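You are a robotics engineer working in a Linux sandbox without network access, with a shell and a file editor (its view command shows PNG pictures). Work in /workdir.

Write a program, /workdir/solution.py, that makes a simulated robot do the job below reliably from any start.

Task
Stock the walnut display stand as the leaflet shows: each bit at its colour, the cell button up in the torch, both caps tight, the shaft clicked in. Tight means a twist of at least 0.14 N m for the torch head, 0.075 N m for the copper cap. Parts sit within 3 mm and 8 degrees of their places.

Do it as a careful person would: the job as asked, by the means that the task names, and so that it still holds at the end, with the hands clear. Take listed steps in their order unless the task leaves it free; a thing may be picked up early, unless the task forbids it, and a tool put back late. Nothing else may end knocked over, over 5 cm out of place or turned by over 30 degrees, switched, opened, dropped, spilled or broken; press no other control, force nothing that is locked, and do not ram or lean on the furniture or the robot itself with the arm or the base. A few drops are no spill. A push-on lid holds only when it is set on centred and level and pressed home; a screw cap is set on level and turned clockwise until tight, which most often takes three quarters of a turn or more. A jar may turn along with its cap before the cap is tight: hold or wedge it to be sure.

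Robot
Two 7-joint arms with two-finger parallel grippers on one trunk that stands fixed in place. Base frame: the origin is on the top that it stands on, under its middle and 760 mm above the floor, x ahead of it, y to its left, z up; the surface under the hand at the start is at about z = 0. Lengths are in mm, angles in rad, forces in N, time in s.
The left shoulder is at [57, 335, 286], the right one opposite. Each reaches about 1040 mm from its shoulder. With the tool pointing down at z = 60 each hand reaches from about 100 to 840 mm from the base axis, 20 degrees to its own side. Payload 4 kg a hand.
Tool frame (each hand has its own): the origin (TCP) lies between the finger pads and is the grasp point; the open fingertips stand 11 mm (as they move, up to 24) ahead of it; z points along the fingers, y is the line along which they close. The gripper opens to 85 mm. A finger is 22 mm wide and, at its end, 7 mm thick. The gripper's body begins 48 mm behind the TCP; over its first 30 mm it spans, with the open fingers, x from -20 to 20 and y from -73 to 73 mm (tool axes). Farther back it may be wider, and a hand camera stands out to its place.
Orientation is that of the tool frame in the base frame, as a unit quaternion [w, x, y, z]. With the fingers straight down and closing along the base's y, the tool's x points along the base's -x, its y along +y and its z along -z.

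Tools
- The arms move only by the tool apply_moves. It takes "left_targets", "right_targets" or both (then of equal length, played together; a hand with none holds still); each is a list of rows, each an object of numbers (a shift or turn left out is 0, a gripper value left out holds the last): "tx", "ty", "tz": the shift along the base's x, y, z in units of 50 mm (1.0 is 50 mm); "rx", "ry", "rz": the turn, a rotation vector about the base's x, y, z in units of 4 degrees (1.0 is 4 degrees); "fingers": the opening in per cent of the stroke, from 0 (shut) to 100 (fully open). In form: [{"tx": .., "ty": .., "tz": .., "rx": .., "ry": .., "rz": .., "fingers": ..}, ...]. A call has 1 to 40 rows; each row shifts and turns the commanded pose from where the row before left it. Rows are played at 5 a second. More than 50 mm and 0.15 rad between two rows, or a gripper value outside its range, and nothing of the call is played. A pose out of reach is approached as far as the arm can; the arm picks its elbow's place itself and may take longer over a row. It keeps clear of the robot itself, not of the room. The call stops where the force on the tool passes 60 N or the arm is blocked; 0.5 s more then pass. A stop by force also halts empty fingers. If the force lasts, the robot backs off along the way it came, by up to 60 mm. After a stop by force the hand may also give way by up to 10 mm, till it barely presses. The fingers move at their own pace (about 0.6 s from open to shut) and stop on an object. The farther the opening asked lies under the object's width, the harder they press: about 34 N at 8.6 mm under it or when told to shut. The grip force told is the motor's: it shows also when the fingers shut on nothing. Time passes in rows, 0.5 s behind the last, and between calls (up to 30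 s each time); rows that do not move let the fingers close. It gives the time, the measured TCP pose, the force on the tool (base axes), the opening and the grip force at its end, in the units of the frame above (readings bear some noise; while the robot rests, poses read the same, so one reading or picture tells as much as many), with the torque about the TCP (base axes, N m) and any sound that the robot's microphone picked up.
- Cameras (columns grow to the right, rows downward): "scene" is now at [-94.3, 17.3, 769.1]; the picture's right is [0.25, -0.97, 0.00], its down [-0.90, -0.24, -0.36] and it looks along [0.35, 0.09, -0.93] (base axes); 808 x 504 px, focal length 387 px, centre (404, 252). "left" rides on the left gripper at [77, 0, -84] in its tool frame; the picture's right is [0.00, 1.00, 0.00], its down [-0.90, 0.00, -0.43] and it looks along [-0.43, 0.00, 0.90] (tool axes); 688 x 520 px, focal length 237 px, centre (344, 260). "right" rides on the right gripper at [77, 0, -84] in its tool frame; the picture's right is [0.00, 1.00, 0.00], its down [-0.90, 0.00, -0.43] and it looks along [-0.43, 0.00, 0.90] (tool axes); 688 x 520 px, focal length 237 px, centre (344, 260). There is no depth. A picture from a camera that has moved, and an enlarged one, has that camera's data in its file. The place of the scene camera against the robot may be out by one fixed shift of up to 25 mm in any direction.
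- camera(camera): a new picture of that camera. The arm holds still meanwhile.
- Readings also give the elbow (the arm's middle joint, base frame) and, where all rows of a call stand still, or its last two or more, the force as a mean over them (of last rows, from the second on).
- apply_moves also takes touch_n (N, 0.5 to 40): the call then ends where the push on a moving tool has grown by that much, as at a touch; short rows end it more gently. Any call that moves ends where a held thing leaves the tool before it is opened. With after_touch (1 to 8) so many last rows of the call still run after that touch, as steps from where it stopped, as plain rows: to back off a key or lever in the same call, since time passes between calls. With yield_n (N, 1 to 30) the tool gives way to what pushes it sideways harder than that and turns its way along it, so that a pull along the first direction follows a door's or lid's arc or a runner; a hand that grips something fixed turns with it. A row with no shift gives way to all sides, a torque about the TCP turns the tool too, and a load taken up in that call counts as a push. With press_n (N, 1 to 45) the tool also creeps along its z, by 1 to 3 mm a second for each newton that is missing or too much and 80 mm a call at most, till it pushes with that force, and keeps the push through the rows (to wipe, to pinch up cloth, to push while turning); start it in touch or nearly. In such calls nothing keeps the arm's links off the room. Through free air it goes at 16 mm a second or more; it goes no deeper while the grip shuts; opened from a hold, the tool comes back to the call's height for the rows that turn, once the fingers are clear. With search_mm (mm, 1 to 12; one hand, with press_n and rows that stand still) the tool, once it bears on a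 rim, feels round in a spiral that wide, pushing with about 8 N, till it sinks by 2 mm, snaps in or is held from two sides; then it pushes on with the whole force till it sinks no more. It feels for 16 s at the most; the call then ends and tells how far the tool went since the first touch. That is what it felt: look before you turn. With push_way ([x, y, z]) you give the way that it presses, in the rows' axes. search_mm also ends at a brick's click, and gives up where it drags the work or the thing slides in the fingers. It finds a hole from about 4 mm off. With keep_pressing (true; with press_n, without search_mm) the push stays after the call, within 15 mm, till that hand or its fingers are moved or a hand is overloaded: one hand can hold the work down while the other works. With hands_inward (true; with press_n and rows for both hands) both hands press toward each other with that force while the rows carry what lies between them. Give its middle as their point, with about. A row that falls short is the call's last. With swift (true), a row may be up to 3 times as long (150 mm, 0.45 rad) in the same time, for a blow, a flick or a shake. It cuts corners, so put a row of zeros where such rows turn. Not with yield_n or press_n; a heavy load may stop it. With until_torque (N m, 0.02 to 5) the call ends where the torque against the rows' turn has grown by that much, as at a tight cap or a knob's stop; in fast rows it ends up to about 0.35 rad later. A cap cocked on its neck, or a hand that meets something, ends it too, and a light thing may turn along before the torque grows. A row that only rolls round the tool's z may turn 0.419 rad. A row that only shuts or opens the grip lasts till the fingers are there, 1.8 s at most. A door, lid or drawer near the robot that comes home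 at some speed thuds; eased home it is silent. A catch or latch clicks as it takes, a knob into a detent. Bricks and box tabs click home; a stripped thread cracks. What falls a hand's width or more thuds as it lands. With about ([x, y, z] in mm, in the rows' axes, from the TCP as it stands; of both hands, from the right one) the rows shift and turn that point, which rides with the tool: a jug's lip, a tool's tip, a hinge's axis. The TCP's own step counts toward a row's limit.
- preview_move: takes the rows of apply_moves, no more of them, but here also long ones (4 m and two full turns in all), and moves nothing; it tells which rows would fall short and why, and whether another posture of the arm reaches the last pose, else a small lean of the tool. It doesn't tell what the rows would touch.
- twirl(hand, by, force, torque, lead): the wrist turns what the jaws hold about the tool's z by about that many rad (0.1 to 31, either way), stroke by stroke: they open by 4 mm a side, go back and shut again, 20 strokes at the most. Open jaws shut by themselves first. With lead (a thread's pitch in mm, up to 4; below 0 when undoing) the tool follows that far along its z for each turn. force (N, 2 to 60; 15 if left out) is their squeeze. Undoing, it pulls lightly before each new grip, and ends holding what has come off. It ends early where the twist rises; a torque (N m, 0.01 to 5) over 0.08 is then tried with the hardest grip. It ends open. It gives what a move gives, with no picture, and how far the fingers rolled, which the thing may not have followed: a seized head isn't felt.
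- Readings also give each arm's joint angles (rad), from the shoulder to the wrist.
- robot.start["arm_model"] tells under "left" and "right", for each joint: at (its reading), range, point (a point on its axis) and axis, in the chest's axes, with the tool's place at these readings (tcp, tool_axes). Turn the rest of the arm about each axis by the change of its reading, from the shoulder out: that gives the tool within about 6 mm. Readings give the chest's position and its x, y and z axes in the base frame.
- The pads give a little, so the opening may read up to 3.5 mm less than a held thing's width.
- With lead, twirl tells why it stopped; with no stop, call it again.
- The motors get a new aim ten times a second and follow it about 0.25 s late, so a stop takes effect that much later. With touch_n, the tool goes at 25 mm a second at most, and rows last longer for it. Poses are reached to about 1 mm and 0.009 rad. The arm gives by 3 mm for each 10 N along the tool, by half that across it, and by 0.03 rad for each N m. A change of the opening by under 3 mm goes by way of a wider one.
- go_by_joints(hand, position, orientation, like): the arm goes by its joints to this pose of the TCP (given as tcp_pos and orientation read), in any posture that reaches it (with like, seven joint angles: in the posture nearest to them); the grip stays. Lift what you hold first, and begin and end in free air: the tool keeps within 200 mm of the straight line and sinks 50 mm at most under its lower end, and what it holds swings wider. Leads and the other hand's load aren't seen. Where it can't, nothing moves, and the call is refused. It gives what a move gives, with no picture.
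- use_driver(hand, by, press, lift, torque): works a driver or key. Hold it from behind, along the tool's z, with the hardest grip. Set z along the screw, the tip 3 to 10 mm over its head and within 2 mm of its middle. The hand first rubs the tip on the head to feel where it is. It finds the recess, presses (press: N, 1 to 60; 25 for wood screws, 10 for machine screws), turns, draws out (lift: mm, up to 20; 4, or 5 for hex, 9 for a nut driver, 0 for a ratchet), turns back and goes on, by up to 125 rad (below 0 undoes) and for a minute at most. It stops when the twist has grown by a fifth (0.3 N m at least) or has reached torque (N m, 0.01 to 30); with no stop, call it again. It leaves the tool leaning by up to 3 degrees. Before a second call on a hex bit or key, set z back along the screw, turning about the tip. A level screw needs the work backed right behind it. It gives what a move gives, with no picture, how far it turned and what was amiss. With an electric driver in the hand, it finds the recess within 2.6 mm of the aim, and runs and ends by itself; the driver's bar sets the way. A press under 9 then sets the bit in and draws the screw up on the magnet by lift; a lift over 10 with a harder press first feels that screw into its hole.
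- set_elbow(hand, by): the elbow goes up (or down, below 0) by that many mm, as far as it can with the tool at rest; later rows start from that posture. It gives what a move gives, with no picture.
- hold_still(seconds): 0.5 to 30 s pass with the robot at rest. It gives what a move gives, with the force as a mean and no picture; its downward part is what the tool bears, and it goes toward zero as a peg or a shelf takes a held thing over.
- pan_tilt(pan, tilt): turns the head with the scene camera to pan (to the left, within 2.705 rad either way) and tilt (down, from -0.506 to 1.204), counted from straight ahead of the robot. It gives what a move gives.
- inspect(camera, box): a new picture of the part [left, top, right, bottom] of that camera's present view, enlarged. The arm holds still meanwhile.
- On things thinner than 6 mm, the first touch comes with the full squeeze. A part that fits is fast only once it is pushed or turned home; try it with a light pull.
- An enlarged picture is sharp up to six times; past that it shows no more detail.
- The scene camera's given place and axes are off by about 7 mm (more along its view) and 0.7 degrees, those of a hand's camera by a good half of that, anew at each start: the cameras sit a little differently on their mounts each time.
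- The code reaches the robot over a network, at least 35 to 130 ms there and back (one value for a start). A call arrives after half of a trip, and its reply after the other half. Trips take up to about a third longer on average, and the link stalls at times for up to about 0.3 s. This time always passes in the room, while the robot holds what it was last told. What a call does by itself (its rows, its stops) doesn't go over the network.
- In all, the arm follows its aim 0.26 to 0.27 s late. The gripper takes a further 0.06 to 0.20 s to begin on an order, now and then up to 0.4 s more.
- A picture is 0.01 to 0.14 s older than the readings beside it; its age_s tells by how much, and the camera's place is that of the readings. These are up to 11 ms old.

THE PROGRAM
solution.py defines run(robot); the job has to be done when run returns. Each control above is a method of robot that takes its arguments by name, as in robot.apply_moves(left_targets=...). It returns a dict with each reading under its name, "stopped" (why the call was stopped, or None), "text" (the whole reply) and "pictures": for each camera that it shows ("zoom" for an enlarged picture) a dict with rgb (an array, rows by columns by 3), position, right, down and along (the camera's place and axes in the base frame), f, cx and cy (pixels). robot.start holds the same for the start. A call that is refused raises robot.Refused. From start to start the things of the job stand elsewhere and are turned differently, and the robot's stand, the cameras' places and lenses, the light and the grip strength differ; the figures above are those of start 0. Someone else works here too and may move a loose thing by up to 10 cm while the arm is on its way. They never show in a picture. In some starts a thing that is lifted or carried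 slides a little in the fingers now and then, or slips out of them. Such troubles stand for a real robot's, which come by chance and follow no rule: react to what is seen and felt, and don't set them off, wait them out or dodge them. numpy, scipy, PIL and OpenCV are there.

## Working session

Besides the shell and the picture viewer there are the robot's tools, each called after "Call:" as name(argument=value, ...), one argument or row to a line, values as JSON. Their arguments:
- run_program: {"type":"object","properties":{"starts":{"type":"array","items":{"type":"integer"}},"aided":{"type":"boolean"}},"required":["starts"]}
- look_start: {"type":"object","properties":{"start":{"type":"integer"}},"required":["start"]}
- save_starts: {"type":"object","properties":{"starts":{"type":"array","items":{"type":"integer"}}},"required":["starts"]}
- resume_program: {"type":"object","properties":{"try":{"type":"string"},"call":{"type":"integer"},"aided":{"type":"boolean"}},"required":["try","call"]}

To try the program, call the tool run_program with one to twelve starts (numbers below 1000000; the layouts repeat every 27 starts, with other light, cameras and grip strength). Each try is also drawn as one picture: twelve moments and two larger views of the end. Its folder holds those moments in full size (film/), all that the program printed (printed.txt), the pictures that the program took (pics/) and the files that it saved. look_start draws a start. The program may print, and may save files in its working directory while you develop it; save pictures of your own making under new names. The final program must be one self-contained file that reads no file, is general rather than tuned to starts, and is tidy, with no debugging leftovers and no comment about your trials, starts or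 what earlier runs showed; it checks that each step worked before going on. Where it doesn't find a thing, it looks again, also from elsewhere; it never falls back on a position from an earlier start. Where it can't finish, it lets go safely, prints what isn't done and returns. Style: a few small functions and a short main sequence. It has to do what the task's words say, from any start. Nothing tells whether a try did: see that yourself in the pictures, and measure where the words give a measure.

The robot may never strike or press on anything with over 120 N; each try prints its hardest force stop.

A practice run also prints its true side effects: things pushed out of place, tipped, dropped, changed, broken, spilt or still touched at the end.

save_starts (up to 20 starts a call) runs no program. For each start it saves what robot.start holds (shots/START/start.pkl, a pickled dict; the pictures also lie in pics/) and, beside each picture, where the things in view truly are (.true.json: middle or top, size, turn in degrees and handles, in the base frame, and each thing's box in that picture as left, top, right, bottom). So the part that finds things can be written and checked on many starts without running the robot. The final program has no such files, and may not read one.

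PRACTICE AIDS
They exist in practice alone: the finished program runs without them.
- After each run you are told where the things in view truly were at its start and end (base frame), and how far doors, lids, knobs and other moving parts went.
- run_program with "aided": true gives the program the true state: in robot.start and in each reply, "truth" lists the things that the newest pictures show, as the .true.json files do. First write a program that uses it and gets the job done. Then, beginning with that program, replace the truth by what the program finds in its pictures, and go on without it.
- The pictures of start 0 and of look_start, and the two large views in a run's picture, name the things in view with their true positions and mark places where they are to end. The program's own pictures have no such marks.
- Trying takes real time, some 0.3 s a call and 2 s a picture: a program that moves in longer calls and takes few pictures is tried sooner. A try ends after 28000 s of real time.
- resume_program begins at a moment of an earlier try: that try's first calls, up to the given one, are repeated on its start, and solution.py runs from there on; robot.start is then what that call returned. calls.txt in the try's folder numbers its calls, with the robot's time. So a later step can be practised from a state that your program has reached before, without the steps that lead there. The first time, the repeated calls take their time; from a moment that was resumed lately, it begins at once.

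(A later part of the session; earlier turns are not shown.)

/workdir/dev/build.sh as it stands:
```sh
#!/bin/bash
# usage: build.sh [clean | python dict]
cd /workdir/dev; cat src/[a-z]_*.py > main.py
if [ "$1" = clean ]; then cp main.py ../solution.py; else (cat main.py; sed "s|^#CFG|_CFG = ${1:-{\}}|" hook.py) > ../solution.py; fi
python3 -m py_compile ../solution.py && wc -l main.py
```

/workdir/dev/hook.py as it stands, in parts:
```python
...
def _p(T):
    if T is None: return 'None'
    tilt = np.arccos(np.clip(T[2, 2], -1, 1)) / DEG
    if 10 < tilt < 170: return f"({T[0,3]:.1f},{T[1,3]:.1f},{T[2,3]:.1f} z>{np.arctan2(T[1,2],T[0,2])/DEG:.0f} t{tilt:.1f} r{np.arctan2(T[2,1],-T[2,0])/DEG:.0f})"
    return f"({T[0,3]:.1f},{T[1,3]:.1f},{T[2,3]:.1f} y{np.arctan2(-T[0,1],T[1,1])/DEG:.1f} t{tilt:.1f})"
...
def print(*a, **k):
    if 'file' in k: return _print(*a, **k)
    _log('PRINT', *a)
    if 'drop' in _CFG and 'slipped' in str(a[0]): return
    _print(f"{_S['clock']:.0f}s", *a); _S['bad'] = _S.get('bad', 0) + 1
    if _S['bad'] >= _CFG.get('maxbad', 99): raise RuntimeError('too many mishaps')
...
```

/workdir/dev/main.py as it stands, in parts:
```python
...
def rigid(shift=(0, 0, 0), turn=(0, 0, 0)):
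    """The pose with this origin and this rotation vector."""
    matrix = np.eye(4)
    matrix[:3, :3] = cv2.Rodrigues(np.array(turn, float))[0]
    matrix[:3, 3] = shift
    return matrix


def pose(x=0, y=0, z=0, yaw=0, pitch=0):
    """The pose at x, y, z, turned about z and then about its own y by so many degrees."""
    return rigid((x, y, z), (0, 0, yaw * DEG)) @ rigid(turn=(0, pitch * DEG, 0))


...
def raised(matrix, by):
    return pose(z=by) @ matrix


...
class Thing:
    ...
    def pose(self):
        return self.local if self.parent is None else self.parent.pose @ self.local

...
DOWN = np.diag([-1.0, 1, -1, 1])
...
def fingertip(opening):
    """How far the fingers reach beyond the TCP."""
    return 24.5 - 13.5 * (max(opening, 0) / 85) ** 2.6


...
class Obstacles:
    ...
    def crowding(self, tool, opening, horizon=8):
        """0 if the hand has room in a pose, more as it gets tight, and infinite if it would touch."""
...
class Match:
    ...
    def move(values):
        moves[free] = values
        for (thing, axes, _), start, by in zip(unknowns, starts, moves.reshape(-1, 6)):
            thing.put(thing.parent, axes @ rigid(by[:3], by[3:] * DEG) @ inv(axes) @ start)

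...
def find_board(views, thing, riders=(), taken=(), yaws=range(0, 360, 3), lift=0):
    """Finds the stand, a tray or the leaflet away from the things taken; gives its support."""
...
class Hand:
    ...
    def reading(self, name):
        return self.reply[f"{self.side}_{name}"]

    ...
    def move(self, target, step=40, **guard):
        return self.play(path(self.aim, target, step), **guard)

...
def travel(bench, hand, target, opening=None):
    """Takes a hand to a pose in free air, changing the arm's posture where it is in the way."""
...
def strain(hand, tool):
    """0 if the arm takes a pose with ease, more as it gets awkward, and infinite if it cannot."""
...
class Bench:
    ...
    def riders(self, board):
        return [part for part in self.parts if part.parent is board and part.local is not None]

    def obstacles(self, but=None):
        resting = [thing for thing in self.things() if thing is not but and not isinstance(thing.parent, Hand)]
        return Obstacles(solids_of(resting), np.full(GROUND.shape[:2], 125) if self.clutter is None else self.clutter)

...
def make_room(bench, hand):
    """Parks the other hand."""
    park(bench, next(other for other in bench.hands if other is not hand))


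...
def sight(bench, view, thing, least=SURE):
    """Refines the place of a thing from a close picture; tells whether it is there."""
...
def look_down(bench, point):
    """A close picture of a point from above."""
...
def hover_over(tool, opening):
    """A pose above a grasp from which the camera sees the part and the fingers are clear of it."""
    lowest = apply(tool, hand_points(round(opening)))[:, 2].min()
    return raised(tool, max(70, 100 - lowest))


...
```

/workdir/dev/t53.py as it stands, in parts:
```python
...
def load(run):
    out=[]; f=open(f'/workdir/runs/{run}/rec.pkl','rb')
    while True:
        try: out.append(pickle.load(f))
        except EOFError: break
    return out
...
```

View /tmp/m.png

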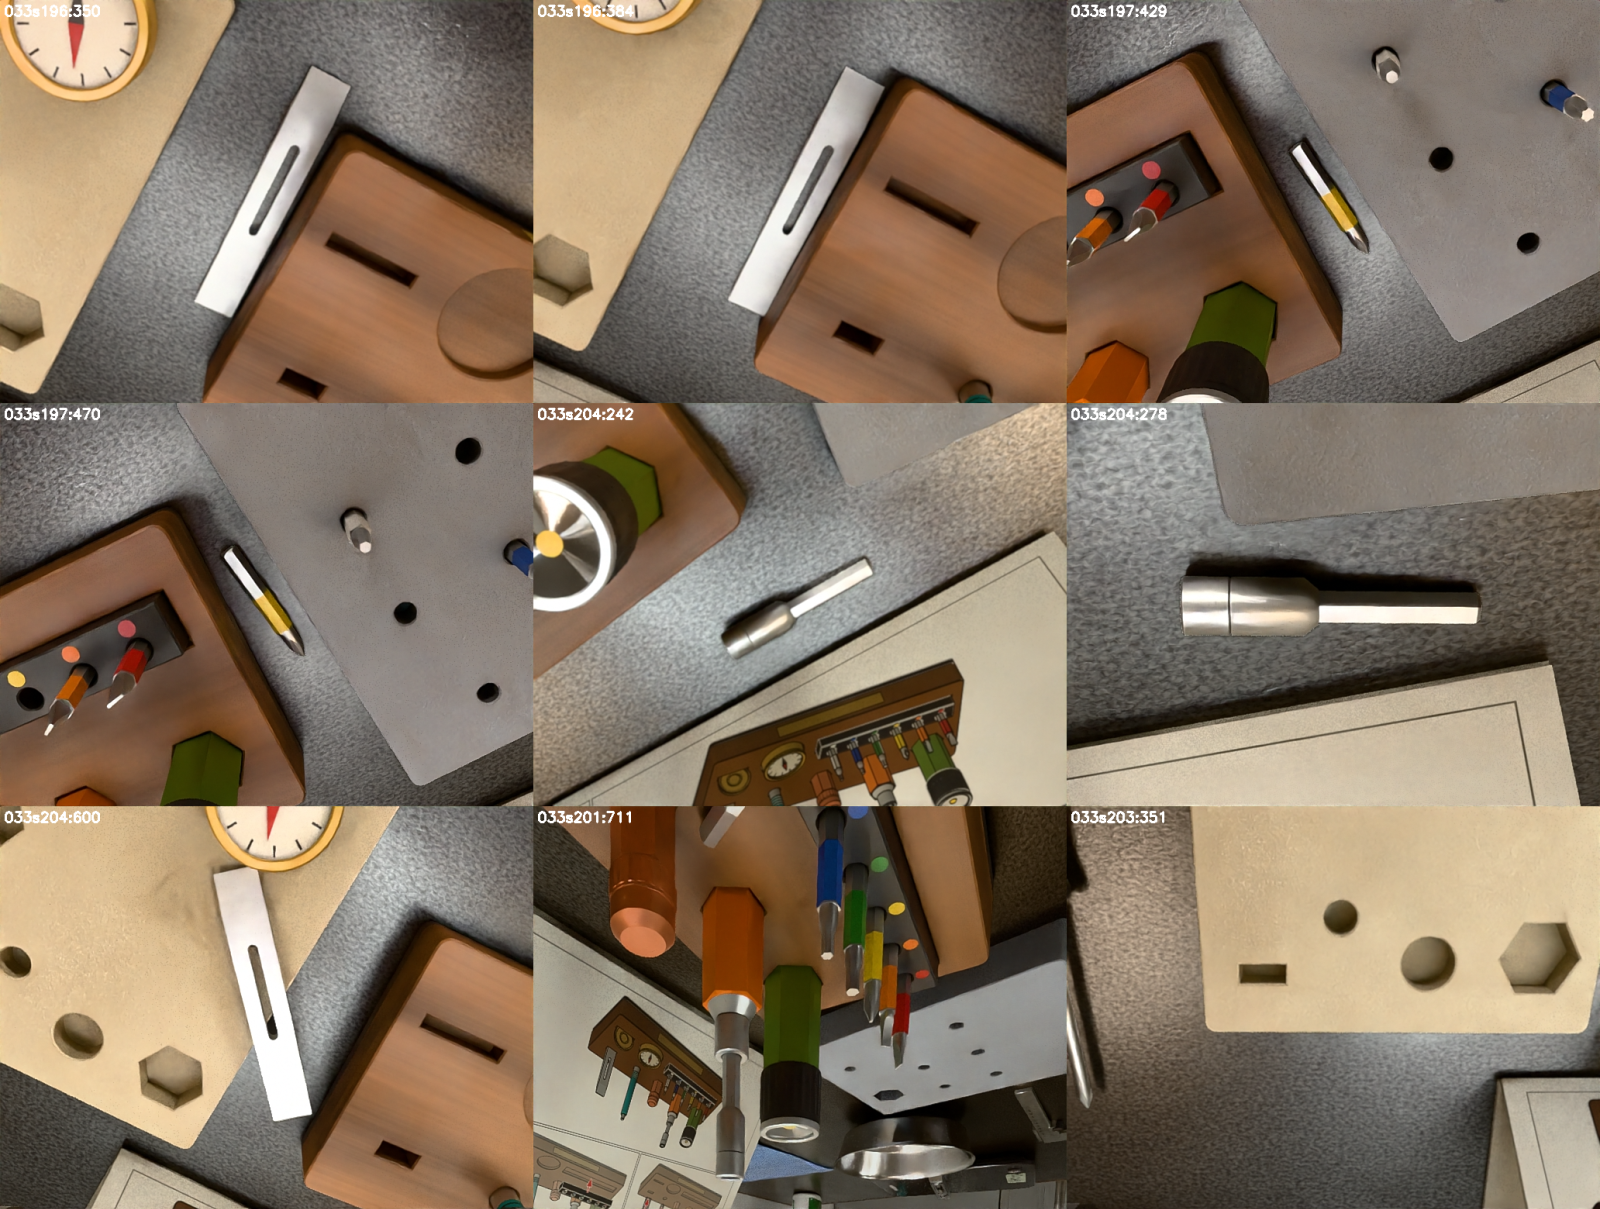

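```bash
cd /workdir/dev; python3 - <<'E'
import json,glob,collections
names=collections.Counter()
for f in glob.glob('/workdir/shots/*/pics/*.true.json'):
    t=json.load(open(f)); 
    for x in (t['things'] if isinstance(t,dict) else t): names[x['name']]+=1; last=x if 'pry' in x['name'] else globals().get('last')
print(list(names)); print(last)
E
W=170 ./lg 033_start204 276 283; W=170 ./lg 033_start197 430 437; grep -h "slide .* tray" ../runs/033_start20[14]/log.txt | awk '{print $(NF-5),$(NF-3)}' | sort | uniq -c | sort -k2 | awk 'NR%12==0' | head -20; sed -n 95,290p src/b_vision.py
```

```text
['walnut display stand', 'torch barrel', 'driver handle', 'copper capsule', 'pocket pen', 'mini pry bar', 'purple cell', 'bit rail', 'long red bit', 'long orange bit', 'long yellow bit', 'long green bit', 'long blue bit', 'long white bit', 'brass compass', 'brass token', 'torch head', 'extension shaft', 'copper cap', 'tin lid', 'small cross bit']
{'name': 'mini pry bar', 'centre': [335.0, -305.0, 55.0], 'size': [16.0, 6.0, 100.0], 'yaw': -90.0, 'tilt': 0, 'foot_top_z': [5.0, 105.0], 'box': [0, 144, 30, 148]}
[276 745.1] r 20 [348.3,167.4,119.6] F [0.0,0.1,0.0] o 85.4 j7 1.4 
[278 745.1] support ['extension shaft'] 0.36
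[278 745.1] refit extension shaft 0.40 (356.6,197.2,6.0 z>-104 t90.0 r77)
[278 745.1] refit extension shaft 0.37 (347.2,135.2,6.0 z>78 t90.0 r103)
[278 745.1] refit_loose extension shaft 0.40 (356.6,197.2,6.0 z>-104 t90.0 r77)
[279 749.5] r 16 {'touch_n': 6} [341.7,168.3,39.5] F [0.7,-0.7,0.0] o 70.4 j7 1.3 
[280 751.0] r 4 {'touch_n': 4} [341.1,169.4,22.6] F [-1.0,-0.5,0.7] o 70.4 j7 1.2 
[281 752.8] r 1 [340.5,169.6,25.9] F [-1.0,-1.7,5.7] o 0.0 j7 1.2 
[282 754.7] r 1 [340.2,169.3,25.7] F [0.0,0.9,0.4] o 74.5 j7 1.2 
[283 756.7] r 7 [340.9,168.7,120.9] F [-0.4,-1.4,0.3] o 74.0 j7 1.3 
[283 756.7] PRINT extension shaft: the extension shaft was missed by the fingers
[283 756.7] --- survey extension shaft
<run_path>.Mishap: the pry bar is where no hand can get at it
During handling of the above exception,another exception occurred:
RuntimeError: too many mishaps
[430 1014.2] l 22 [279.5,326.9,236.8] F [-0.5,0.0,-0.6] o 84.7 j7 3.1 left hand out of reach,approached as far as the arm can: row 10 (row 10: joint 6,7 at its end (1 is 
[431 1015.0] l 5 [277.3,326.3,242.7] F [0.9,0.2,0.1] o 84.7 j7 3.1 left hand out of reach,approached as far as the arm can: row 1 (row 1: joint 6,7 at its end (1 is at th
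[432 1022.8] l go_by 0 [290.5,520.0,420.2] F [1.0,0.0,0.6] o 84.7 j7 1.2 stops so far: 1
[433 1023.8] l 2 [288.9,519.4,330.7] F [-0.2,0.8,-0.4] o 84.7 j7 1.2 stops so far: 1
[434 1029.2] r 20 [318.0,189.9,123.7] F [0.8,0.0,-0.2] o 0.0 j7 0.3 stops so far: 1
[435 1033.8] r 20 {'touch_n': 4} [317.3,189.7,25.9] F [-0.5,0.0,0.4] o 0.0 j7 0.3 stops so far: 1
[436 1035.7] r 7 {'touch_n': 10} [283.3,191.3,25.8] F [0.0,-0.2,0.3] o 0.0 j7 0.3 stops so far: 1
[437 1038.5] r 7 [283.1,191.1,122.6] F [0.1,0.3,-0.5] o 0.0 j7 0.3 stops so far: 1
[437 1038.5] PRINT yellow bit: the yellow bit had to be pushed clear
[437 1038.5] --- survey yellow bit
      1 tray (208.2,286.0,0.0
      1 tray (222.5,-205.5,0.0
      2 tray (250.8,233.7,0.0
      1 tray (273.4,-255.3,0.0
    upright = front | np.roll(front, 1) if len(low) <= 6 else front != np.roll(front, 1)
    return np.vstack([sides_of([low])[front | (axis @ (eye - low[0]) < 0)],
                      sides_of([high])[front | (axis @ (eye - high[0]) > 0)], np.stack([low, high], 1)[upright]])


def faces_eye(loop, eye):
    """Whether an eye looks at a closed line from its own side, and not just along it."""
    height = eye[2] - loop[:, 2].max() if loop[:, 2].any() else -eye[2]
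    return height > 0.22 * norm(eye - loop.mean(0))


def behind(view, board, points):
    """Which points the face of the stand, a tray or the leaflet hides."""
    face = apply(board.pose, (board.lines + board.holes)[0])
    normal = np.cross(face[1] - face[0], face[2] - face[1])
    beyond = ((points - face[0]) @ normal) * ((view.eye[:3, 3] - face[0]) @ normal) < 0
    return beyond & view.covers(view.mask([face]), view.project(points)) if beyond.any() else beyond


def may_hide(part, thing, eye):
    """Whether a part may be in front of a thing."""
    if not isinstance(thing, Part):
        return True
    if part.parent is thing:
        return part.heights.max() > thing.heights.max()
    return part is not thing.parent and norm(part.middle - eye) < norm(thing.middle - eye)


def visible_edges(view, thing, others):
    """Points on the thing's edges that the view shows: own place, direction, and whether a hole's."""
    where, eye, is_part = thing.pose, view.eye[:3, 3], isinstance(thing, Part)
    own_eye, step = apply(inv(where), eye), 1.2 if is_part else 2.5
    groups = [(*dotted(sides_of([loop for loop in loops if faces_eye(loop, own_eye)]), step), is_hole)
              for loops, is_hole in ((thing.lines, False), (thing.holes, True))]
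    solids = sorted(thing.solids, key=lambda solid: abs(solid[:, 2].mean() - own_eye[2])) if is_part else []
    for k, solid in enumerate(solids):
        points, directions = dotted(prism_edges(solid, own_eye), step)
        front = view.mask([apply(where, nearer) for nearer in solids[:k]], -1)
        shown = ~view.covers(front, view.project(apply(where, points)))
        groups.append((points[shown], directions[shown], False))
    points, directions = (np.vstack([group[k] for group in groups]) for k in (0, 1))
    is_hole = np.repeat([group[2] for group in groups], [len(group[0]) for group in groups])
    placed = apply(where, points)
    nearer = [other for other in others if isinstance(other, Part) and may_hide(other, thing, eye)]
    hidden = view.covers(view.mask(view.robot() + solids_of(nearer), 4), view.project(placed))
    for other in others if is_part else ():
        if not isinstance(other, Part):
            hidden |= behind(view, other, placed)
        elif other is thing.parent:
            hidden |= placed[:, 2] < other.heights.max()
    return points[~hidden], directions[~hidden], is_hole[~hidden]


def edge_strength(inner, outer, brightness, is_hole):
    """How marked the steps between pairs of colours are; at a hole's rim, only steps out of the dark."""
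    step = (outer - inner) / np.sqrt(brightness + 15)
    grey = step.mean(2, keepdims=True)
    return np.where(is_hole[:, None], np.sqrt(3) * grey[..., 0], norm(grey + 2 * (step - grey), axis=2))


def bearings(view, thing, points, directions):
    """For points on edges: the picture's directions along and across, and its pixels per mm."""
    placed = apply(thing.pose, points)
    along = unit(view.project(apply(thing.pose, points + directions)) - view.project(placed))
    return along, np.c_[-along[:, 1], along[:, 0]], view.focal / apply(inv(view.eye), placed)[:, 2]


class Match:
    """The edges in a picture that lie within reach of a thing's own."""

    def __init__(self, view, thing, others, reach):
        self.view, self.thing = view, thing
        points, directions, is_hole = visible_edges(view, thing, others)
        self.count, self.points, self.clarity = len(points), points[:0], np.zeros(0)
        if self.count < 8:
            return
        pixels = view.project(apply(thing.pose, points))
        along, outward, scale = bearings(view, thing, points, directions)
        steps = np.arange(-int(2 * reach * np.median(scale)) - 3, int(2 * reach * np.median(scale)) + 4) / 2
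        strip = sum(view.sample(view.rgb, (pixels + k * along)[:, None] + steps[:, None] * outward[:, None])
                    for k in (-2, -1, 0, 1, 2)) / 5
        slope = edge_strength(strip[:, :-2], strip[:, 2:], strip.mean((1, 2), keepdims=True), is_hole)
        steps = steps[1:-1]
        peak = (slope * np.exp(-0.5 * (steps / scale[:, None] / reach) ** 2))[:, 1:-1].argmax(1) + 1
        before, top, after = (slope[np.arange(len(peak)), peak + k] for k in (-1, 0, 1))
        offset = steps[peak] + np.clip(0.25 * (before - after) / np.minimum(before - 2 * top + after, -1e-6), -0.5, 0.5)
        found = (top >= before) & (top >= after) & (top > 0.15)
        self.points, self.outward, self.scale = points[found], outward[found], scale[found]
        self.pixels = (pixels + offset[:, None] * outward)[found]
        self.clarity = top[found] / (top[found] + 0.6)

    def errors(self):
        """How far the model's edges are from the picture's."""
        if not len(self.points):
            return np.zeros(0)
        pixels = self.view.project(apply(self.thing.pose, self.points))
        return np.sum((pixels - self.pixels) * self.outward, axis=1) / self.scale


def adjust(pairs, unknowns, others, reaches, matches=None):
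    """Moves things till their edges fall on those in the pictures.

    pairs are (view, thing); unknowns are (thing, axes to move in, spread along and about each).
    Matches that are given serve for the first round.
    """
    starts = [thing.pose for thing, _, _ in unknowns]
    spreads = np.concatenate([spread for _, _, spread in unknowns]).astype(float)
    free, moves = spreads > 0, np.zeros(len(spreads))

    def move(values):
        moves[free] = values
        for (thing, axes, _), start, by in zip(unknowns, starts, moves.reshape(-1, 6)):
            thing.put(thing.parent, axes @ rigid(by[:3], by[3:] * DEG) @ inv(axes) @ start)

    def errors(values):
        move(values)
        off = np.concatenate([match.errors() * match.clarity for match in matches]) / (0.2 * reach)
        return np.r_[np.sign(off) * np.sqrt(np.log1p(off ** 2)), values / spreads[free]]

    for reach in reaches:
        matches = matches or [Match(view, thing, others, reach) for view, thing in pairs]
        move(least_squares(errors, moves[free], max_nfev=8).x)
        matches = None


def tally(views, things, others):
    """How many points on the things' visible edges the pictures bear out, and how many there are."""
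    total = count = 0
    for view, thing in itertools.product(views, things):
        match = Match(view, thing, others, 1.5)
        if len(match.points):
            total += np.sum(match.clarity / (1 + (match.errors() * match.scale / (1 + 0.3 * match.scale)) ** 4))
        count += match.count
    return total, count


def support(views, things, others):
    """The share of the things' visible edges that the pictures bear out, from 0 to 1."""
    total, count = tally(views, things, others)
    return total / (count + 10)


def hunt(views, thing, others, shifts, yaws=(0,)):
    """Gives a thing that one of the shifts and turns at which the pictures show most of its edges."""
    start, centre = thing.pose, rigid(apply(thing.pose, thing.solids[0].mean(0)))
    grain, fits = np.sort(norm(shifts - shifts[0], axis=1))[1], []
    for yaw in yaws:
        thing.put(thing.parent, centre @ pose(yaw=yaw) @ inv(centre) @ start)
        votes, count = -norm(shifts, axis=1) / 100, 10
        for view in views:
            points, directions, is_hole = visible_edges(view, thing, others)
            if len(points):
                _, outward, scale = bearings(view, thing, points, directions)
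                pixels = view.project(apply(thing.pose, points)[:, None] + shifts)
                across = (outward * np.maximum(0.6 * grain * scale, 1)[:, None])[:, None]
                inner, outer = view.sample(view.rgb, pixels - across), view.sample(view.rgb, pixels + across)
                strength = np.maximum(edge_strength(inner, outer, outer.mean(2, keepdims=True), is_hole), 0)
                votes, count = votes + np.sum(strength / (strength + 2), axis=0), count + len(points)
        fits.append((votes.max() / count, rigid(shifts[votes.argmax()]) @ thing.pose))
    thing.put(thing.parent, max(fits, key=lambda fit: fit[0])[1])


def slide(views, thing, others, reaches, spread=20, riders=(), lift=0):
    """Fits a thing that may have shifted and turned a little on the level, or seem lifted; gives its support."""
    centre = apply(thing.pose, thing.solids[0].mean(0))
    turning = spread * 50 / np.ptp(solids_of([thing])[0][:, :2], axis=0).max()
    adjust(list(itertools.product(views, [thing, *riders])),
           [(thing, rigid(centre), (spread, spread, lift, 0, 0, turning))], others, reaches)
    return support(views, [thing, *riders], others)


def refit(views, part, others, reach):
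    """Fits a part that is within reach of where it is thought to be; gives its support."""
    yaws = (0,) if part.parent else range(-9, 10, 3)
    hunt(views, part, others, level(np.mgrid[-9:10, -9:10].reshape(2, -1).T * reach / 9, 0), yaws)
    return slide(views, part, others, (1.2, 0.8), 2 if part.parent is None else 0.7)


def refit_loose(view, part, others):
    """The same for a loose part, which is also tried end for end and rolled over."""
    start, lowest, fits = part.pose, part.heights.min(), []
    rolls = (0, 90, 180, 270) if part.faces == 2 else (0, 30) if part.faces == 6 and abs(start[2, 2]) < 0.5 else (0,)
    for flip, roll in itertools.product((0, 180), rolls):
        part.local = start @ part.lookalike(flip, roll)
        part.local = raised(part.local, lowest - part.heights.min())
        score = refit([view], part, others, 7)
        total, count = tally([view], [part], others)
        doubt = 1.6 if fits and score < 0.45 else 1.07 if flip or roll > 30 else 1
        fits.append(((total - 0.15 * count) / doubt, score, part.local))
    _, score, part.local = max(fits, key=lambda fit: fit[0])
    return score


def fit_load(view, part, others, may_slide):
    """Fits a held part that may have swung a little, or slid down, between the pads; gives its support."""
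    before, across = part.local, view.tool[:3, 1]
```

```bash
cd /workdir/dev; cat x_shove.py; ls ../runs/033_start197/snap | grep pkl | sort -n | tr '\n' ' '; cat > x_tray.py <<'E'
def experiment(bench):
    tray = bench.trays[1]; hand = bench.hands[1]
    make_room(bench, hand)
    start = tray.pose @ pose(-72 - 18, 0, 6, 90) @ DOWN @ pose(z=-fingertip(0))
    start = min((start @ pose(yaw=a) for a in (0, 180)), key=lambda t: strain(hand, t))
    travel(bench, hand, hover_over(start, 0), 0)
    hand.move(start, 5, touch_n=4)
    end = rigid(tray.pose[:3, 0] * 12) @ start
    print(_p(tray.pose))
    print(hand.move(end, 1.5, touch_n=12), hand.reading('ft_force'), hand.pose[:3, 3] - start[:3, 3])
    hand.move(start); hand.move(hover_over(start, 0))
    sight(bench, look_down(bench, tray.pose[:3, 3]), tray); print(_p(tray.pose))
E
./build.sh "{'snap':'/workdir/runs/033_start197/snap/470.pkl','only':[],'exp':'x_tray.py'}"; grep -n "^470 \|^469 \|^471 " ../runs/033_start197/calls.txt
```

```text
def experiment(bench):
    p = bench.parts[2]
    if p.local is not None and p.middle[0] < 130 and p.upset(p.pose[2]):
        try: shove(bench, p)
        except Mishap as m: print(m)
    else: _CFG["only"][:] = [9]
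38.pkl 56.pkl 73.pkl 91.pkl 107.pkl 119.pkl 163.pkl 198.pkl 233.pkl 245.pkl 300.pkl 316.pkl 332.pkl 356.pkl 372.pkl 388.pkl 399.pkl 437.pkl 470.pkl 495.pkl 523.pkl 553.pkl 578.pkl 603.pkl 628.pkl 656.pkl 684.pkl 709.pkl 742.pkl 758.pkl 774.pkl 790.pkl 2128 main.py
469:469 1108.9 s apply_moves
470:470 1108.9 s inspect
471:471 1141.1 s apply_moves
```

```bash
cd /workdir/dev; ./build.sh "{'snap':'/workdir/runs/033_start197/snap/56.pkl','only':[],'exp':'x_tray.py'}"
```

```text
2128 main.py
```

Call:
resume_program(
  try="033_start197",
  call=56,
  aided=true,
)

```text
start 197: the program ran to its end; ended at 155 s after 13 calls; force stops 0; side effects: none; picture: runs/034_start197/film.png
truly, at the start (base frame, mm): walnut display stand middle [250.0, 46.0, 16.0], turned -95.0 degrees; torch barrel middle [329.0, -155.0, 41.0], turned -90.0 degrees; driver handle middle [352.0, 72.0, 39.0], turned 0.0 degrees; copper capsule middle [253.0, -290.0, 26.0], turned 71.0 degrees; pocket pen middle [315.0, -227.0, 65.0], turned -90.0 degrees; mini pry bar middle [335.0, -255.0, 55.0], turned -90.0 degrees; purple cell middle [371.0, -195.0, 33.0], turned 134.0 degrees; bit rail middle [195.0, 273.0, 27.0], turned -88.0 degrees; long red bit middle [236.0, 275.0, 30.0], turned -88.0 degrees; long orange bit middle [275.0, 234.0, 30.0], turned -88.0 degrees; long yellow bit middle [272.0, 318.0, 30.0], turned -88.0 degrees; long green bit middle [234.0, 317.0, 30.0], turned -88.0 degrees; long blue bit middle [274.0, 276.0, 30.0], turned -88.0 degrees; long white bit middle [237.0, 233.0, 30.0], turned -88.0 degrees; brass compass middle [217.0, -171.0, 28.0], turned -90.0 degrees; brass token middle [215.0, -242.0, 23.0], turned -90.0 degrees
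truly, at the end (base frame, mm): walnut display stand middle [250.0, 46.0, 16.0], turned -95.0 degrees; torch barrel middle [329.0, -155.0, 41.0], turned -90.0 degrees; driver handle middle [352.0, 72.0, 39.0], turned 0.0 degrees; copper capsule middle [253.0, -290.0, 26.0], turned 71.0 degrees; pocket pen middle [315.0, -227.0, 65.0], turned -90.0 degrees; mini pry bar middle [335.0, -255.0, 55.0], turned -90.0 degrees; purple cell middle [371.0, -195.0, 33.0], turned 134.0 degrees; bit rail middle [195.0, 273.0, 27.0], turned -88.0 degrees; long red bit middle [236.0, 275.0, 30.0], turned -88.0 degrees; long orange bit middle [275.0, 234.0, 30.0], turned -88.0 degrees; long yellow bit middle [272.0, 318.0, 30.0], turned -88.0 degrees; long green bit middle [234.0, 317.0, 30.0], turned -88.0 degrees; long blue bit middle [274.0, 276.0, 30.0], turned -88.0 degrees; long white bit middle [237.0, 233.0, 30.0], turned -88.0 degrees; brass compass middle [217.0, -171.0, 28.0], turned -90.0 degrees; brass token middle [215.0, -242.0, 23.0], turned -90.0 degrees
142s (257.6,275.7,0.0 y-88.0 t0.0)
144s None [0.3, -0.6, 0.5] [ 3.53  0.47 90.5 ]
155s (257.7,275.4,0.0 y-88.0 t0.0)
```

```bash
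cd /workdir/dev; W=260 ./lg 034_start197
```

```text
[ 57 130.6] r 19 [290.9,-521.2,329.0] F [0.8,-0.7,0.3] o 85.2 j7 1.2 
[ 58 135.4] l 12 [257.7,362.1,128.2] F [-0.2,-0.3,0.3] o 0.0 j7 3.1 left hand out of reach,approached as far as the arm can: row 12 (row 12: joint 4,7 at its end (1 is at the shoulder); short by 7.0 mm and 0.0 rad)
[ 59 137.2] l 3 [257.8,362.8,220.3] F [-0.2,0.6,-0.3] o 0.0 j7 2.8 
[ 60 139.3] l go_by 0 [254.3,365.4,217.7] F [0.2,-1.2,0.1] o 0.0 j7 3.1 
[ 61 141.6] l 3 [256.6,366.8,126.7] F [0.1,0.5,-0.1] o 0.0 j7 3.1 
[ 62 142.3] l 19 {'touch_n': 4} [256.7,367.0,126.9] F [-0.9,-0.4,0.2] o 0.0 j7 3.1 left hand out of reach,approached as far as the arm can: row 1 (row 1: joint 4,7 at its end (1 is at the shoulder); short by 7.0 mm and 0.0 rad)
[ 62 142.3] PRINT (257.6,275.7,0.0 y-88.0 t0.0)
[ 63 143.9] l 40 {'touch_n': 12} [258.0,366.1,121.0] F [0.3,-0.6,0.5] o 0.0 j7 3.1 left hand out of reach,approached as far as the arm can: row 5 (row 5: joint 4,7 at its end (1 is at the shoulder); short by 3.0 mm and 0.0 rad)
[ 63 143.9] PRINT None [0.3,-0.6,0.5] [ 3.53 0.47 90.5 ]
[ 64 144.7] l 3 [258.5,366.3,118.5] F [0.1,0.2,0.1] o 0.0 j7 3.1 left hand out of reach,approached as far as the arm can: row 1 (row 1: joint 4,7 at its end (1 is at the shoulder); short by 27.0 mm and 0.0 rad)
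[ 65 145.8] l 1 [257.0,365.6,125.3] F [1.0,0.0,0.0] o 0.0 j7 3.1 
[ 66 148.1] l 4 [255.8,365.1,246.7] F [-0.2,-1.0,-0.3] o 0.0 j7 2.7 
[ 67 150.3] l go_by 0 [255.1,365.7,246.3] F [0.2,-0.5,0.1] o 0.0 j7 3.1 
[ 68 154.8] l 5 [357.3,275.9,170.0] F [-0.1,0.3,-0.7] o 84.7 j7 2.2 
[ 69 154.8] slide grey tray 0.56 (257.7,275.4,0.0 y-88.0 t0.0)
[ 69 154.8] PRINT (257.7,275.4,0.0 y-88.0 t0.0)
[ 69 154.8] ===== token
[ 69 154.8] real 21 cpu 2
```

```bash
cd /workdir/dev; sed -i 's/for a in (0, 180)), key=lambda t: strain(hand, t))/for a in (0, 90, 180, 270)), key=lambda t: abs(posture(1, t)[6]))/; s/pose(-72 - 18, 0, 6, 90)/pose(-72 - 18, 30, 6, 90)/' x_tray.py; sed -i 's/\* 12)/* 18)/' x_tray.py; cat x_tray.py | head -8
```

```text
def experiment(bench):
    tray = bench.trays[1]; hand = bench.hands[1]
    make_room(bench, hand)
    start = tray.pose @ pose(-72 - 18, 30, 6, 90) @ DOWN @ pose(z=-fingertip(0))
    start = min((start @ pose(yaw=a) for a in (0, 90, 180, 270)), key=lambda t: abs(posture(1, t)[6]))
    travel(bench, hand, hover_over(start, 0), 0)
    hand.move(start, 5, touch_n=4)
    end = rigid(tray.pose[:3, 0] * 18) @ start
```

Call:
resume_program(
  try="033_start197",
  call=56,
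  aided=true,
)

```text
start 197: the program ran to its end; ended at 155 s after 10 calls; force stops 0; side effects: none; picture: runs/035_start197/film.png
truly, at the start (base frame, mm): walnut display stand middle [250.0, 46.0, 16.0], turned -95.0 degrees; torch barrel middle [329.0, -155.0, 41.0], turned -90.0 degrees; driver handle middle [352.0, 72.0, 39.0], turned 0.0 degrees; copper capsule middle [253.0, -290.0, 26.0], turned 71.0 degrees; pocket pen middle [315.0, -227.0, 65.0], turned -90.0 degrees; mini pry bar middle [335.0, -255.0, 55.0], turned -90.0 degrees; purple cell middle [371.0, -195.0, 33.0], turned 134.0 degrees; bit rail middle [195.0, 273.0, 27.0], turned -88.0 degrees; long red bit middle [236.0, 275.0, 30.0], turned -88.0 degrees; long orange bit middle [275.0, 234.0, 30.0], turned -88.0 degrees; long yellow bit middle [272.0, 318.0, 30.0], turned -88.0 degrees; long green bit middle [234.0, 317.0, 30.0], turned -88.0 degrees; long blue bit middle [274.0, 276.0, 30.0], turned -88.0 degrees; long white bit middle [237.0, 233.0, 30.0], turned -88.0 degrees; brass compass middle [217.0, -171.0, 28.0], turned -90.0 degrees; brass token middle [215.0, -242.0, 23.0], turned -90.0 degrees
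truly, at the end (base frame, mm): walnut display stand middle [250.0, 46.0, 16.0], turned -95.0 degrees; torch barrel middle [329.0, -155.0, 41.0], turned -90.0 degrees; driver handle middle [352.0, 72.0, 39.0], turned 0.0 degrees; copper capsule middle [253.0, -290.0, 26.0], turned 71.0 degrees; pocket pen middle [315.0, -227.0, 65.0], turned -90.0 degrees; mini pry bar middle [335.0, -255.0, 55.0], turned -90.0 degrees; purple cell middle [371.0, -195.0, 33.0], turned 134.0 degrees; bit rail middle [195.0, 266.0, 27.0], turned -90.0 degrees; long red bit middle [235.0, 265.0, 30.0], turned -90.0 degrees; long orange bit middle [273.0, 223.0, 30.0], turned -90.0 degrees; long yellow bit middle [273.0, 307.0, 30.0], turned -90.0 degrees; long green bit middle [235.0, 307.0, 30.0], turned -90.0 degrees; long blue bit middle [273.0, 265.0, 30.0], turned -90.0 degrees; long white bit middle [235.0, 223.0, 30.0], turned -90.0 degrees; brass compass middle [217.0, -171.0, 28.0], turned -90.0 degrees; brass token middle [215.0, -242.0, 23.0], turned -90.0 degrees
139s (257.6,275.7,0.0 y-88.0 t0.0)
142s None [0.4, -0.1, 0.5] [  1.95 -18.38   1.9 ]
155s (257.6,275.7,0.0 y-88.0 t0.0)
```

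```bash
cd /workdir/dev; cat > x_tray.py <<'E'
def experiment(bench):
  for tray, hand, spot, opening, press, way in ((bench.trays[1], bench.hands[1], (-25, 45), 0, 4, (0, 25, 0)), (bench.trays[1], bench.hands[1], (-25, 42), 40, 4, (0, -25, 0)),
                                         (bench.trays[1], bench.hands[1], (-25, 42), 40, 10, (0, 25, 0)), (bench.trays[0], bench.hands[0], (25, -30), 40, 6, (0, -20, 0))):
    make_room(bench, hand); ob = bench.obstacles()
    ts = [tray.pose @ pose(spot[0] + dx, spot[1] + dy, 19 + 5, a) @ DOWN @ pose(z=-fingertip(opening)) for a in range(0, 360, 30) for dx in (-10, 0, 10) for dy in (-5, 0, 5)]
    start = min(ts, key=lambda t: strain(hand, t) + ob.crowding(t, opening)); c = ob.crowding(start, opening)
    if c > 1e3: print('no room'); continue
    travel(bench, hand, hover_over(start, opening), opening)
    hand.move(start, 5, touch_n=4); hand.move(raised(start, -12), 1.5, touch_n=press)
    a, f = _p(tray.pose), hand.reading('ft_force')
    hand.move(rigid(way) @ hand.aim, 2.5); g = hand.reading('ft_force')
    hand.move(hover_over(hand.aim, opening), 15)
    v = look_down(bench, tray.pose[:3, 3]); find_board([v], tray, bench.riders(tray)); print(opening, press, round(c), f, g, a, _p(tray.pose))
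E
```

```text
(no output)
```

Call:
resume_program(
  try="033_start197",
  call=56,
  aided=true,
)

```text
start 197: the program ran to its end; ended at 218 s after 27 calls; force stops 0; side effects: none; picture: runs/036_start197/film.png
truly, at the start (base frame, mm): walnut display stand middle [250.0, 46.0, 16.0], turned -95.0 degrees; torch barrel middle [329.0, -155.0, 41.0], turned -90.0 degrees; driver handle middle [352.0, 72.0, 39.0], turned 0.0 degrees; copper capsule middle [253.0, -290.0, 26.0], turned 71.0 degrees; pocket pen middle [315.0, -227.0, 65.0], turned -90.0 degrees; mini pry bar middle [335.0, -255.0, 55.0], turned -90.0 degrees; purple cell middle [371.0, -195.0, 33.0], turned 134.0 degrees; bit rail middle [195.0, 273.0, 27.0], turned -88.0 degrees; long red bit middle [236.0, 275.0, 30.0], turned -88.0 degrees; long orange bit middle [275.0, 234.0, 30.0], turned -88.0 degrees; long yellow bit middle [272.0, 318.0, 30.0], turned -88.0 degrees; long green bit middle [234.0, 317.0, 30.0], turned -88.0 degrees; long blue bit middle [274.0, 276.0, 30.0], turned -88.0 degrees; long white bit middle [237.0, 233.0, 30.0], turned -88.0 degrees; brass compass middle [217.0, -171.0, 28.0], turned -90.0 degrees; brass token middle [215.0, -242.0, 23.0], turned -90.0 degrees
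truly, at the end (base frame, mm): walnut display stand middle [250.0, 46.0, 16.0], turned -95.0 degrees; torch barrel middle [329.0, -155.0, 41.0], turned -90.0 degrees; driver handle middle [352.0, 72.0, 39.0], turned 0.0 degrees; copper capsule middle [253.0, -290.0, 26.0], turned 71.0 degrees; pocket pen middle [315.0, -227.0, 65.0], turned -90.0 degrees; mini pry bar middle [335.0, -255.0, 55.0], turned -90.0 degrees; purple cell middle [371.0, -195.0, 33.0], turned 134.0 degrees; bit rail middle [195.0, 276.0, 27.0], turned -87.0 degrees; long red bit middle [236.0, 277.0, 30.0], turned -88.0 degrees; long orange bit middle [275.0, 237.0, 30.0], turned -88.0 degrees; long yellow bit middle [272.0, 321.0, 30.0], turned -88.0 degrees; long green bit middle [234.0, 319.0, 30.0], turned -88.0 degrees; long blue bit middle [274.0, 279.0, 30.0], turned -88.0 degrees; long white bit middle [237.0, 235.0, 30.0], turned -88.0 degrees; brass compass middle [217.0, -171.0, 28.0], turned -90.0 degrees; brass token middle [215.0, -242.0, 23.0], turned -90.0 degrees
152s 0 4 0 [-0.3, -0.1, 1.0] [-0.2, -0.2, 0.4] (257.6,275.7,0.0 y-88.0 t0.0) (258.1,275.3,0.0 y-88.0 t0.0)
186s 40 4 0 [0.1, -0.1, 0.6] [-0.1, -0.6, 0.3] (258.1,275.3,0.0 y-88.0 t0.0) (257.9,275.1,0.0 y-88.1 t0.0)
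211s 40 10 0 [0.1, 0.3, 1.0] [1.2, -1.0, 3.9] (257.9,275.1,0.0 y-88.1 t0.0) (257.4,278.2,0.0 y-87.5 t0.0)
218s no room
```

```bash
cd /workdir/dev; python3 - <<'E'
s=open('x_tray.py').read()
s=s.replace("hand.move(raised(start, -12), 1.5, touch_n=press)","hand.move(raised(start, -12), 1.5, touch_n=4); press < 10 and hand.move(raised(hand.aim, -press * 0.5))")
s=s.replace("hand.move(rigid(way) @ hand.aim, 2.5);","hand.move(rigid(way) @ hand.aim, 2.5, **({'press_n': 6} if press == 10 else {}));")
s=s.replace("(25, -30), 40, 6","(5, -40), 0, 7")
open('x_tray.py','w').write(s)
E
```

```text
(no output)
```

Call:
resume_program(
  try="033_start197",
  call=56,
  aided=true,
)

```text
start 197: the program ran to its end; ended at 207 s after 27 calls; force stops 0; side effects: none; picture: runs/037_start197/film.png
truly, at the start (base frame, mm): walnut display stand middle [250.0, 46.0, 16.0], turned -95.0 degrees; torch barrel middle [329.0, -155.0, 41.0], turned -90.0 degrees; driver handle middle [352.0, 72.0, 39.0], turned 0.0 degrees; copper capsule middle [253.0, -290.0, 26.0], turned 71.0 degrees; pocket pen middle [315.0, -227.0, 65.0], turned -90.0 degrees; mini pry bar middle [335.0, -255.0, 55.0], turned -90.0 degrees; purple cell middle [371.0, -195.0, 33.0], turned 134.0 degrees; bit rail middle [195.0, 273.0, 27.0], turned -88.0 degrees; long red bit middle [236.0, 275.0, 30.0], turned -88.0 degrees; long orange bit middle [275.0, 234.0, 30.0], turned -88.0 degrees; long yellow bit middle [272.0, 318.0, 30.0], turned -88.0 degrees; long green bit middle [234.0, 317.0, 30.0], turned -88.0 degrees; long blue bit middle [274.0, 276.0, 30.0], turned -88.0 degrees; long white bit middle [237.0, 233.0, 30.0], turned -88.0 degrees; brass compass middle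 [217.0, -171.0, 28.0], turned -90.0 degrees; brass token middle [215.0, -242.0, 23.0], turned -90.0 degrees
truly, at the end (base frame, mm): walnut display stand middle [250.0, 46.0, 16.0], turned -95.0 degrees; torch barrel middle [329.0, -155.0, 41.0], turned -90.0 degrees; driver handle middle [352.0, 72.0, 39.0], turned 0.0 degrees; copper capsule middle [253.0, -290.0, 26.0], turned 71.0 degrees; pocket pen middle [315.0, -227.0, 65.0], turned -90.0 degrees; mini pry bar middle [335.0, -255.0, 55.0], turned -90.0 degrees; purple cell middle [371.0, -195.0, 33.0], turned 134.0 degrees; bit rail middle [194.0, 294.0, 27.0], turned -88.0 degrees; long red bit middle [235.0, 295.0, 30.0], turned -88.0 degrees; long orange bit middle [275.0, 254.0, 30.0], turned -88.0 degrees; long yellow bit middle [272.0, 338.0, 30.0], turned -88.0 degrees; long green bit middle [234.0, 337.0, 30.0], turned -88.0 degrees; long blue bit middle [273.0, 296.0, 30.0], turned -88.0 degrees; long white bit middle [237.0, 253.0, 30.0], turned -88.0 degrees; brass compass middle [217.0, -171.0, 28.0], turned -90.0 degrees; brass token middle [215.0, -242.0, 23.0], turned -90.0 degrees
151s 0 4 0 [-0.9, 0.8, 6.1] [-0.5, -4.8, 8.1] (257.6,275.7,0.0 y-88.0 t0.0) (259.8,290.9,0.0 y-86.7 t0.0)
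182s 40 4 0 [-0.1, -1.6, 5.2] [-0.7, 1.3, 3.2] (259.8,290.9,0.0 y-86.7 t0.0) (257.5,280.8,0.0 y-89.1 t0.0)
200s 40 10 0 [0.3, 0.6, 1.0] [0.2, -3.1, 8.3] (257.5,280.8,0.0 y-89.1 t0.0) (257.1,295.7,0.0 y-87.8 t0.0)
207s no room
```

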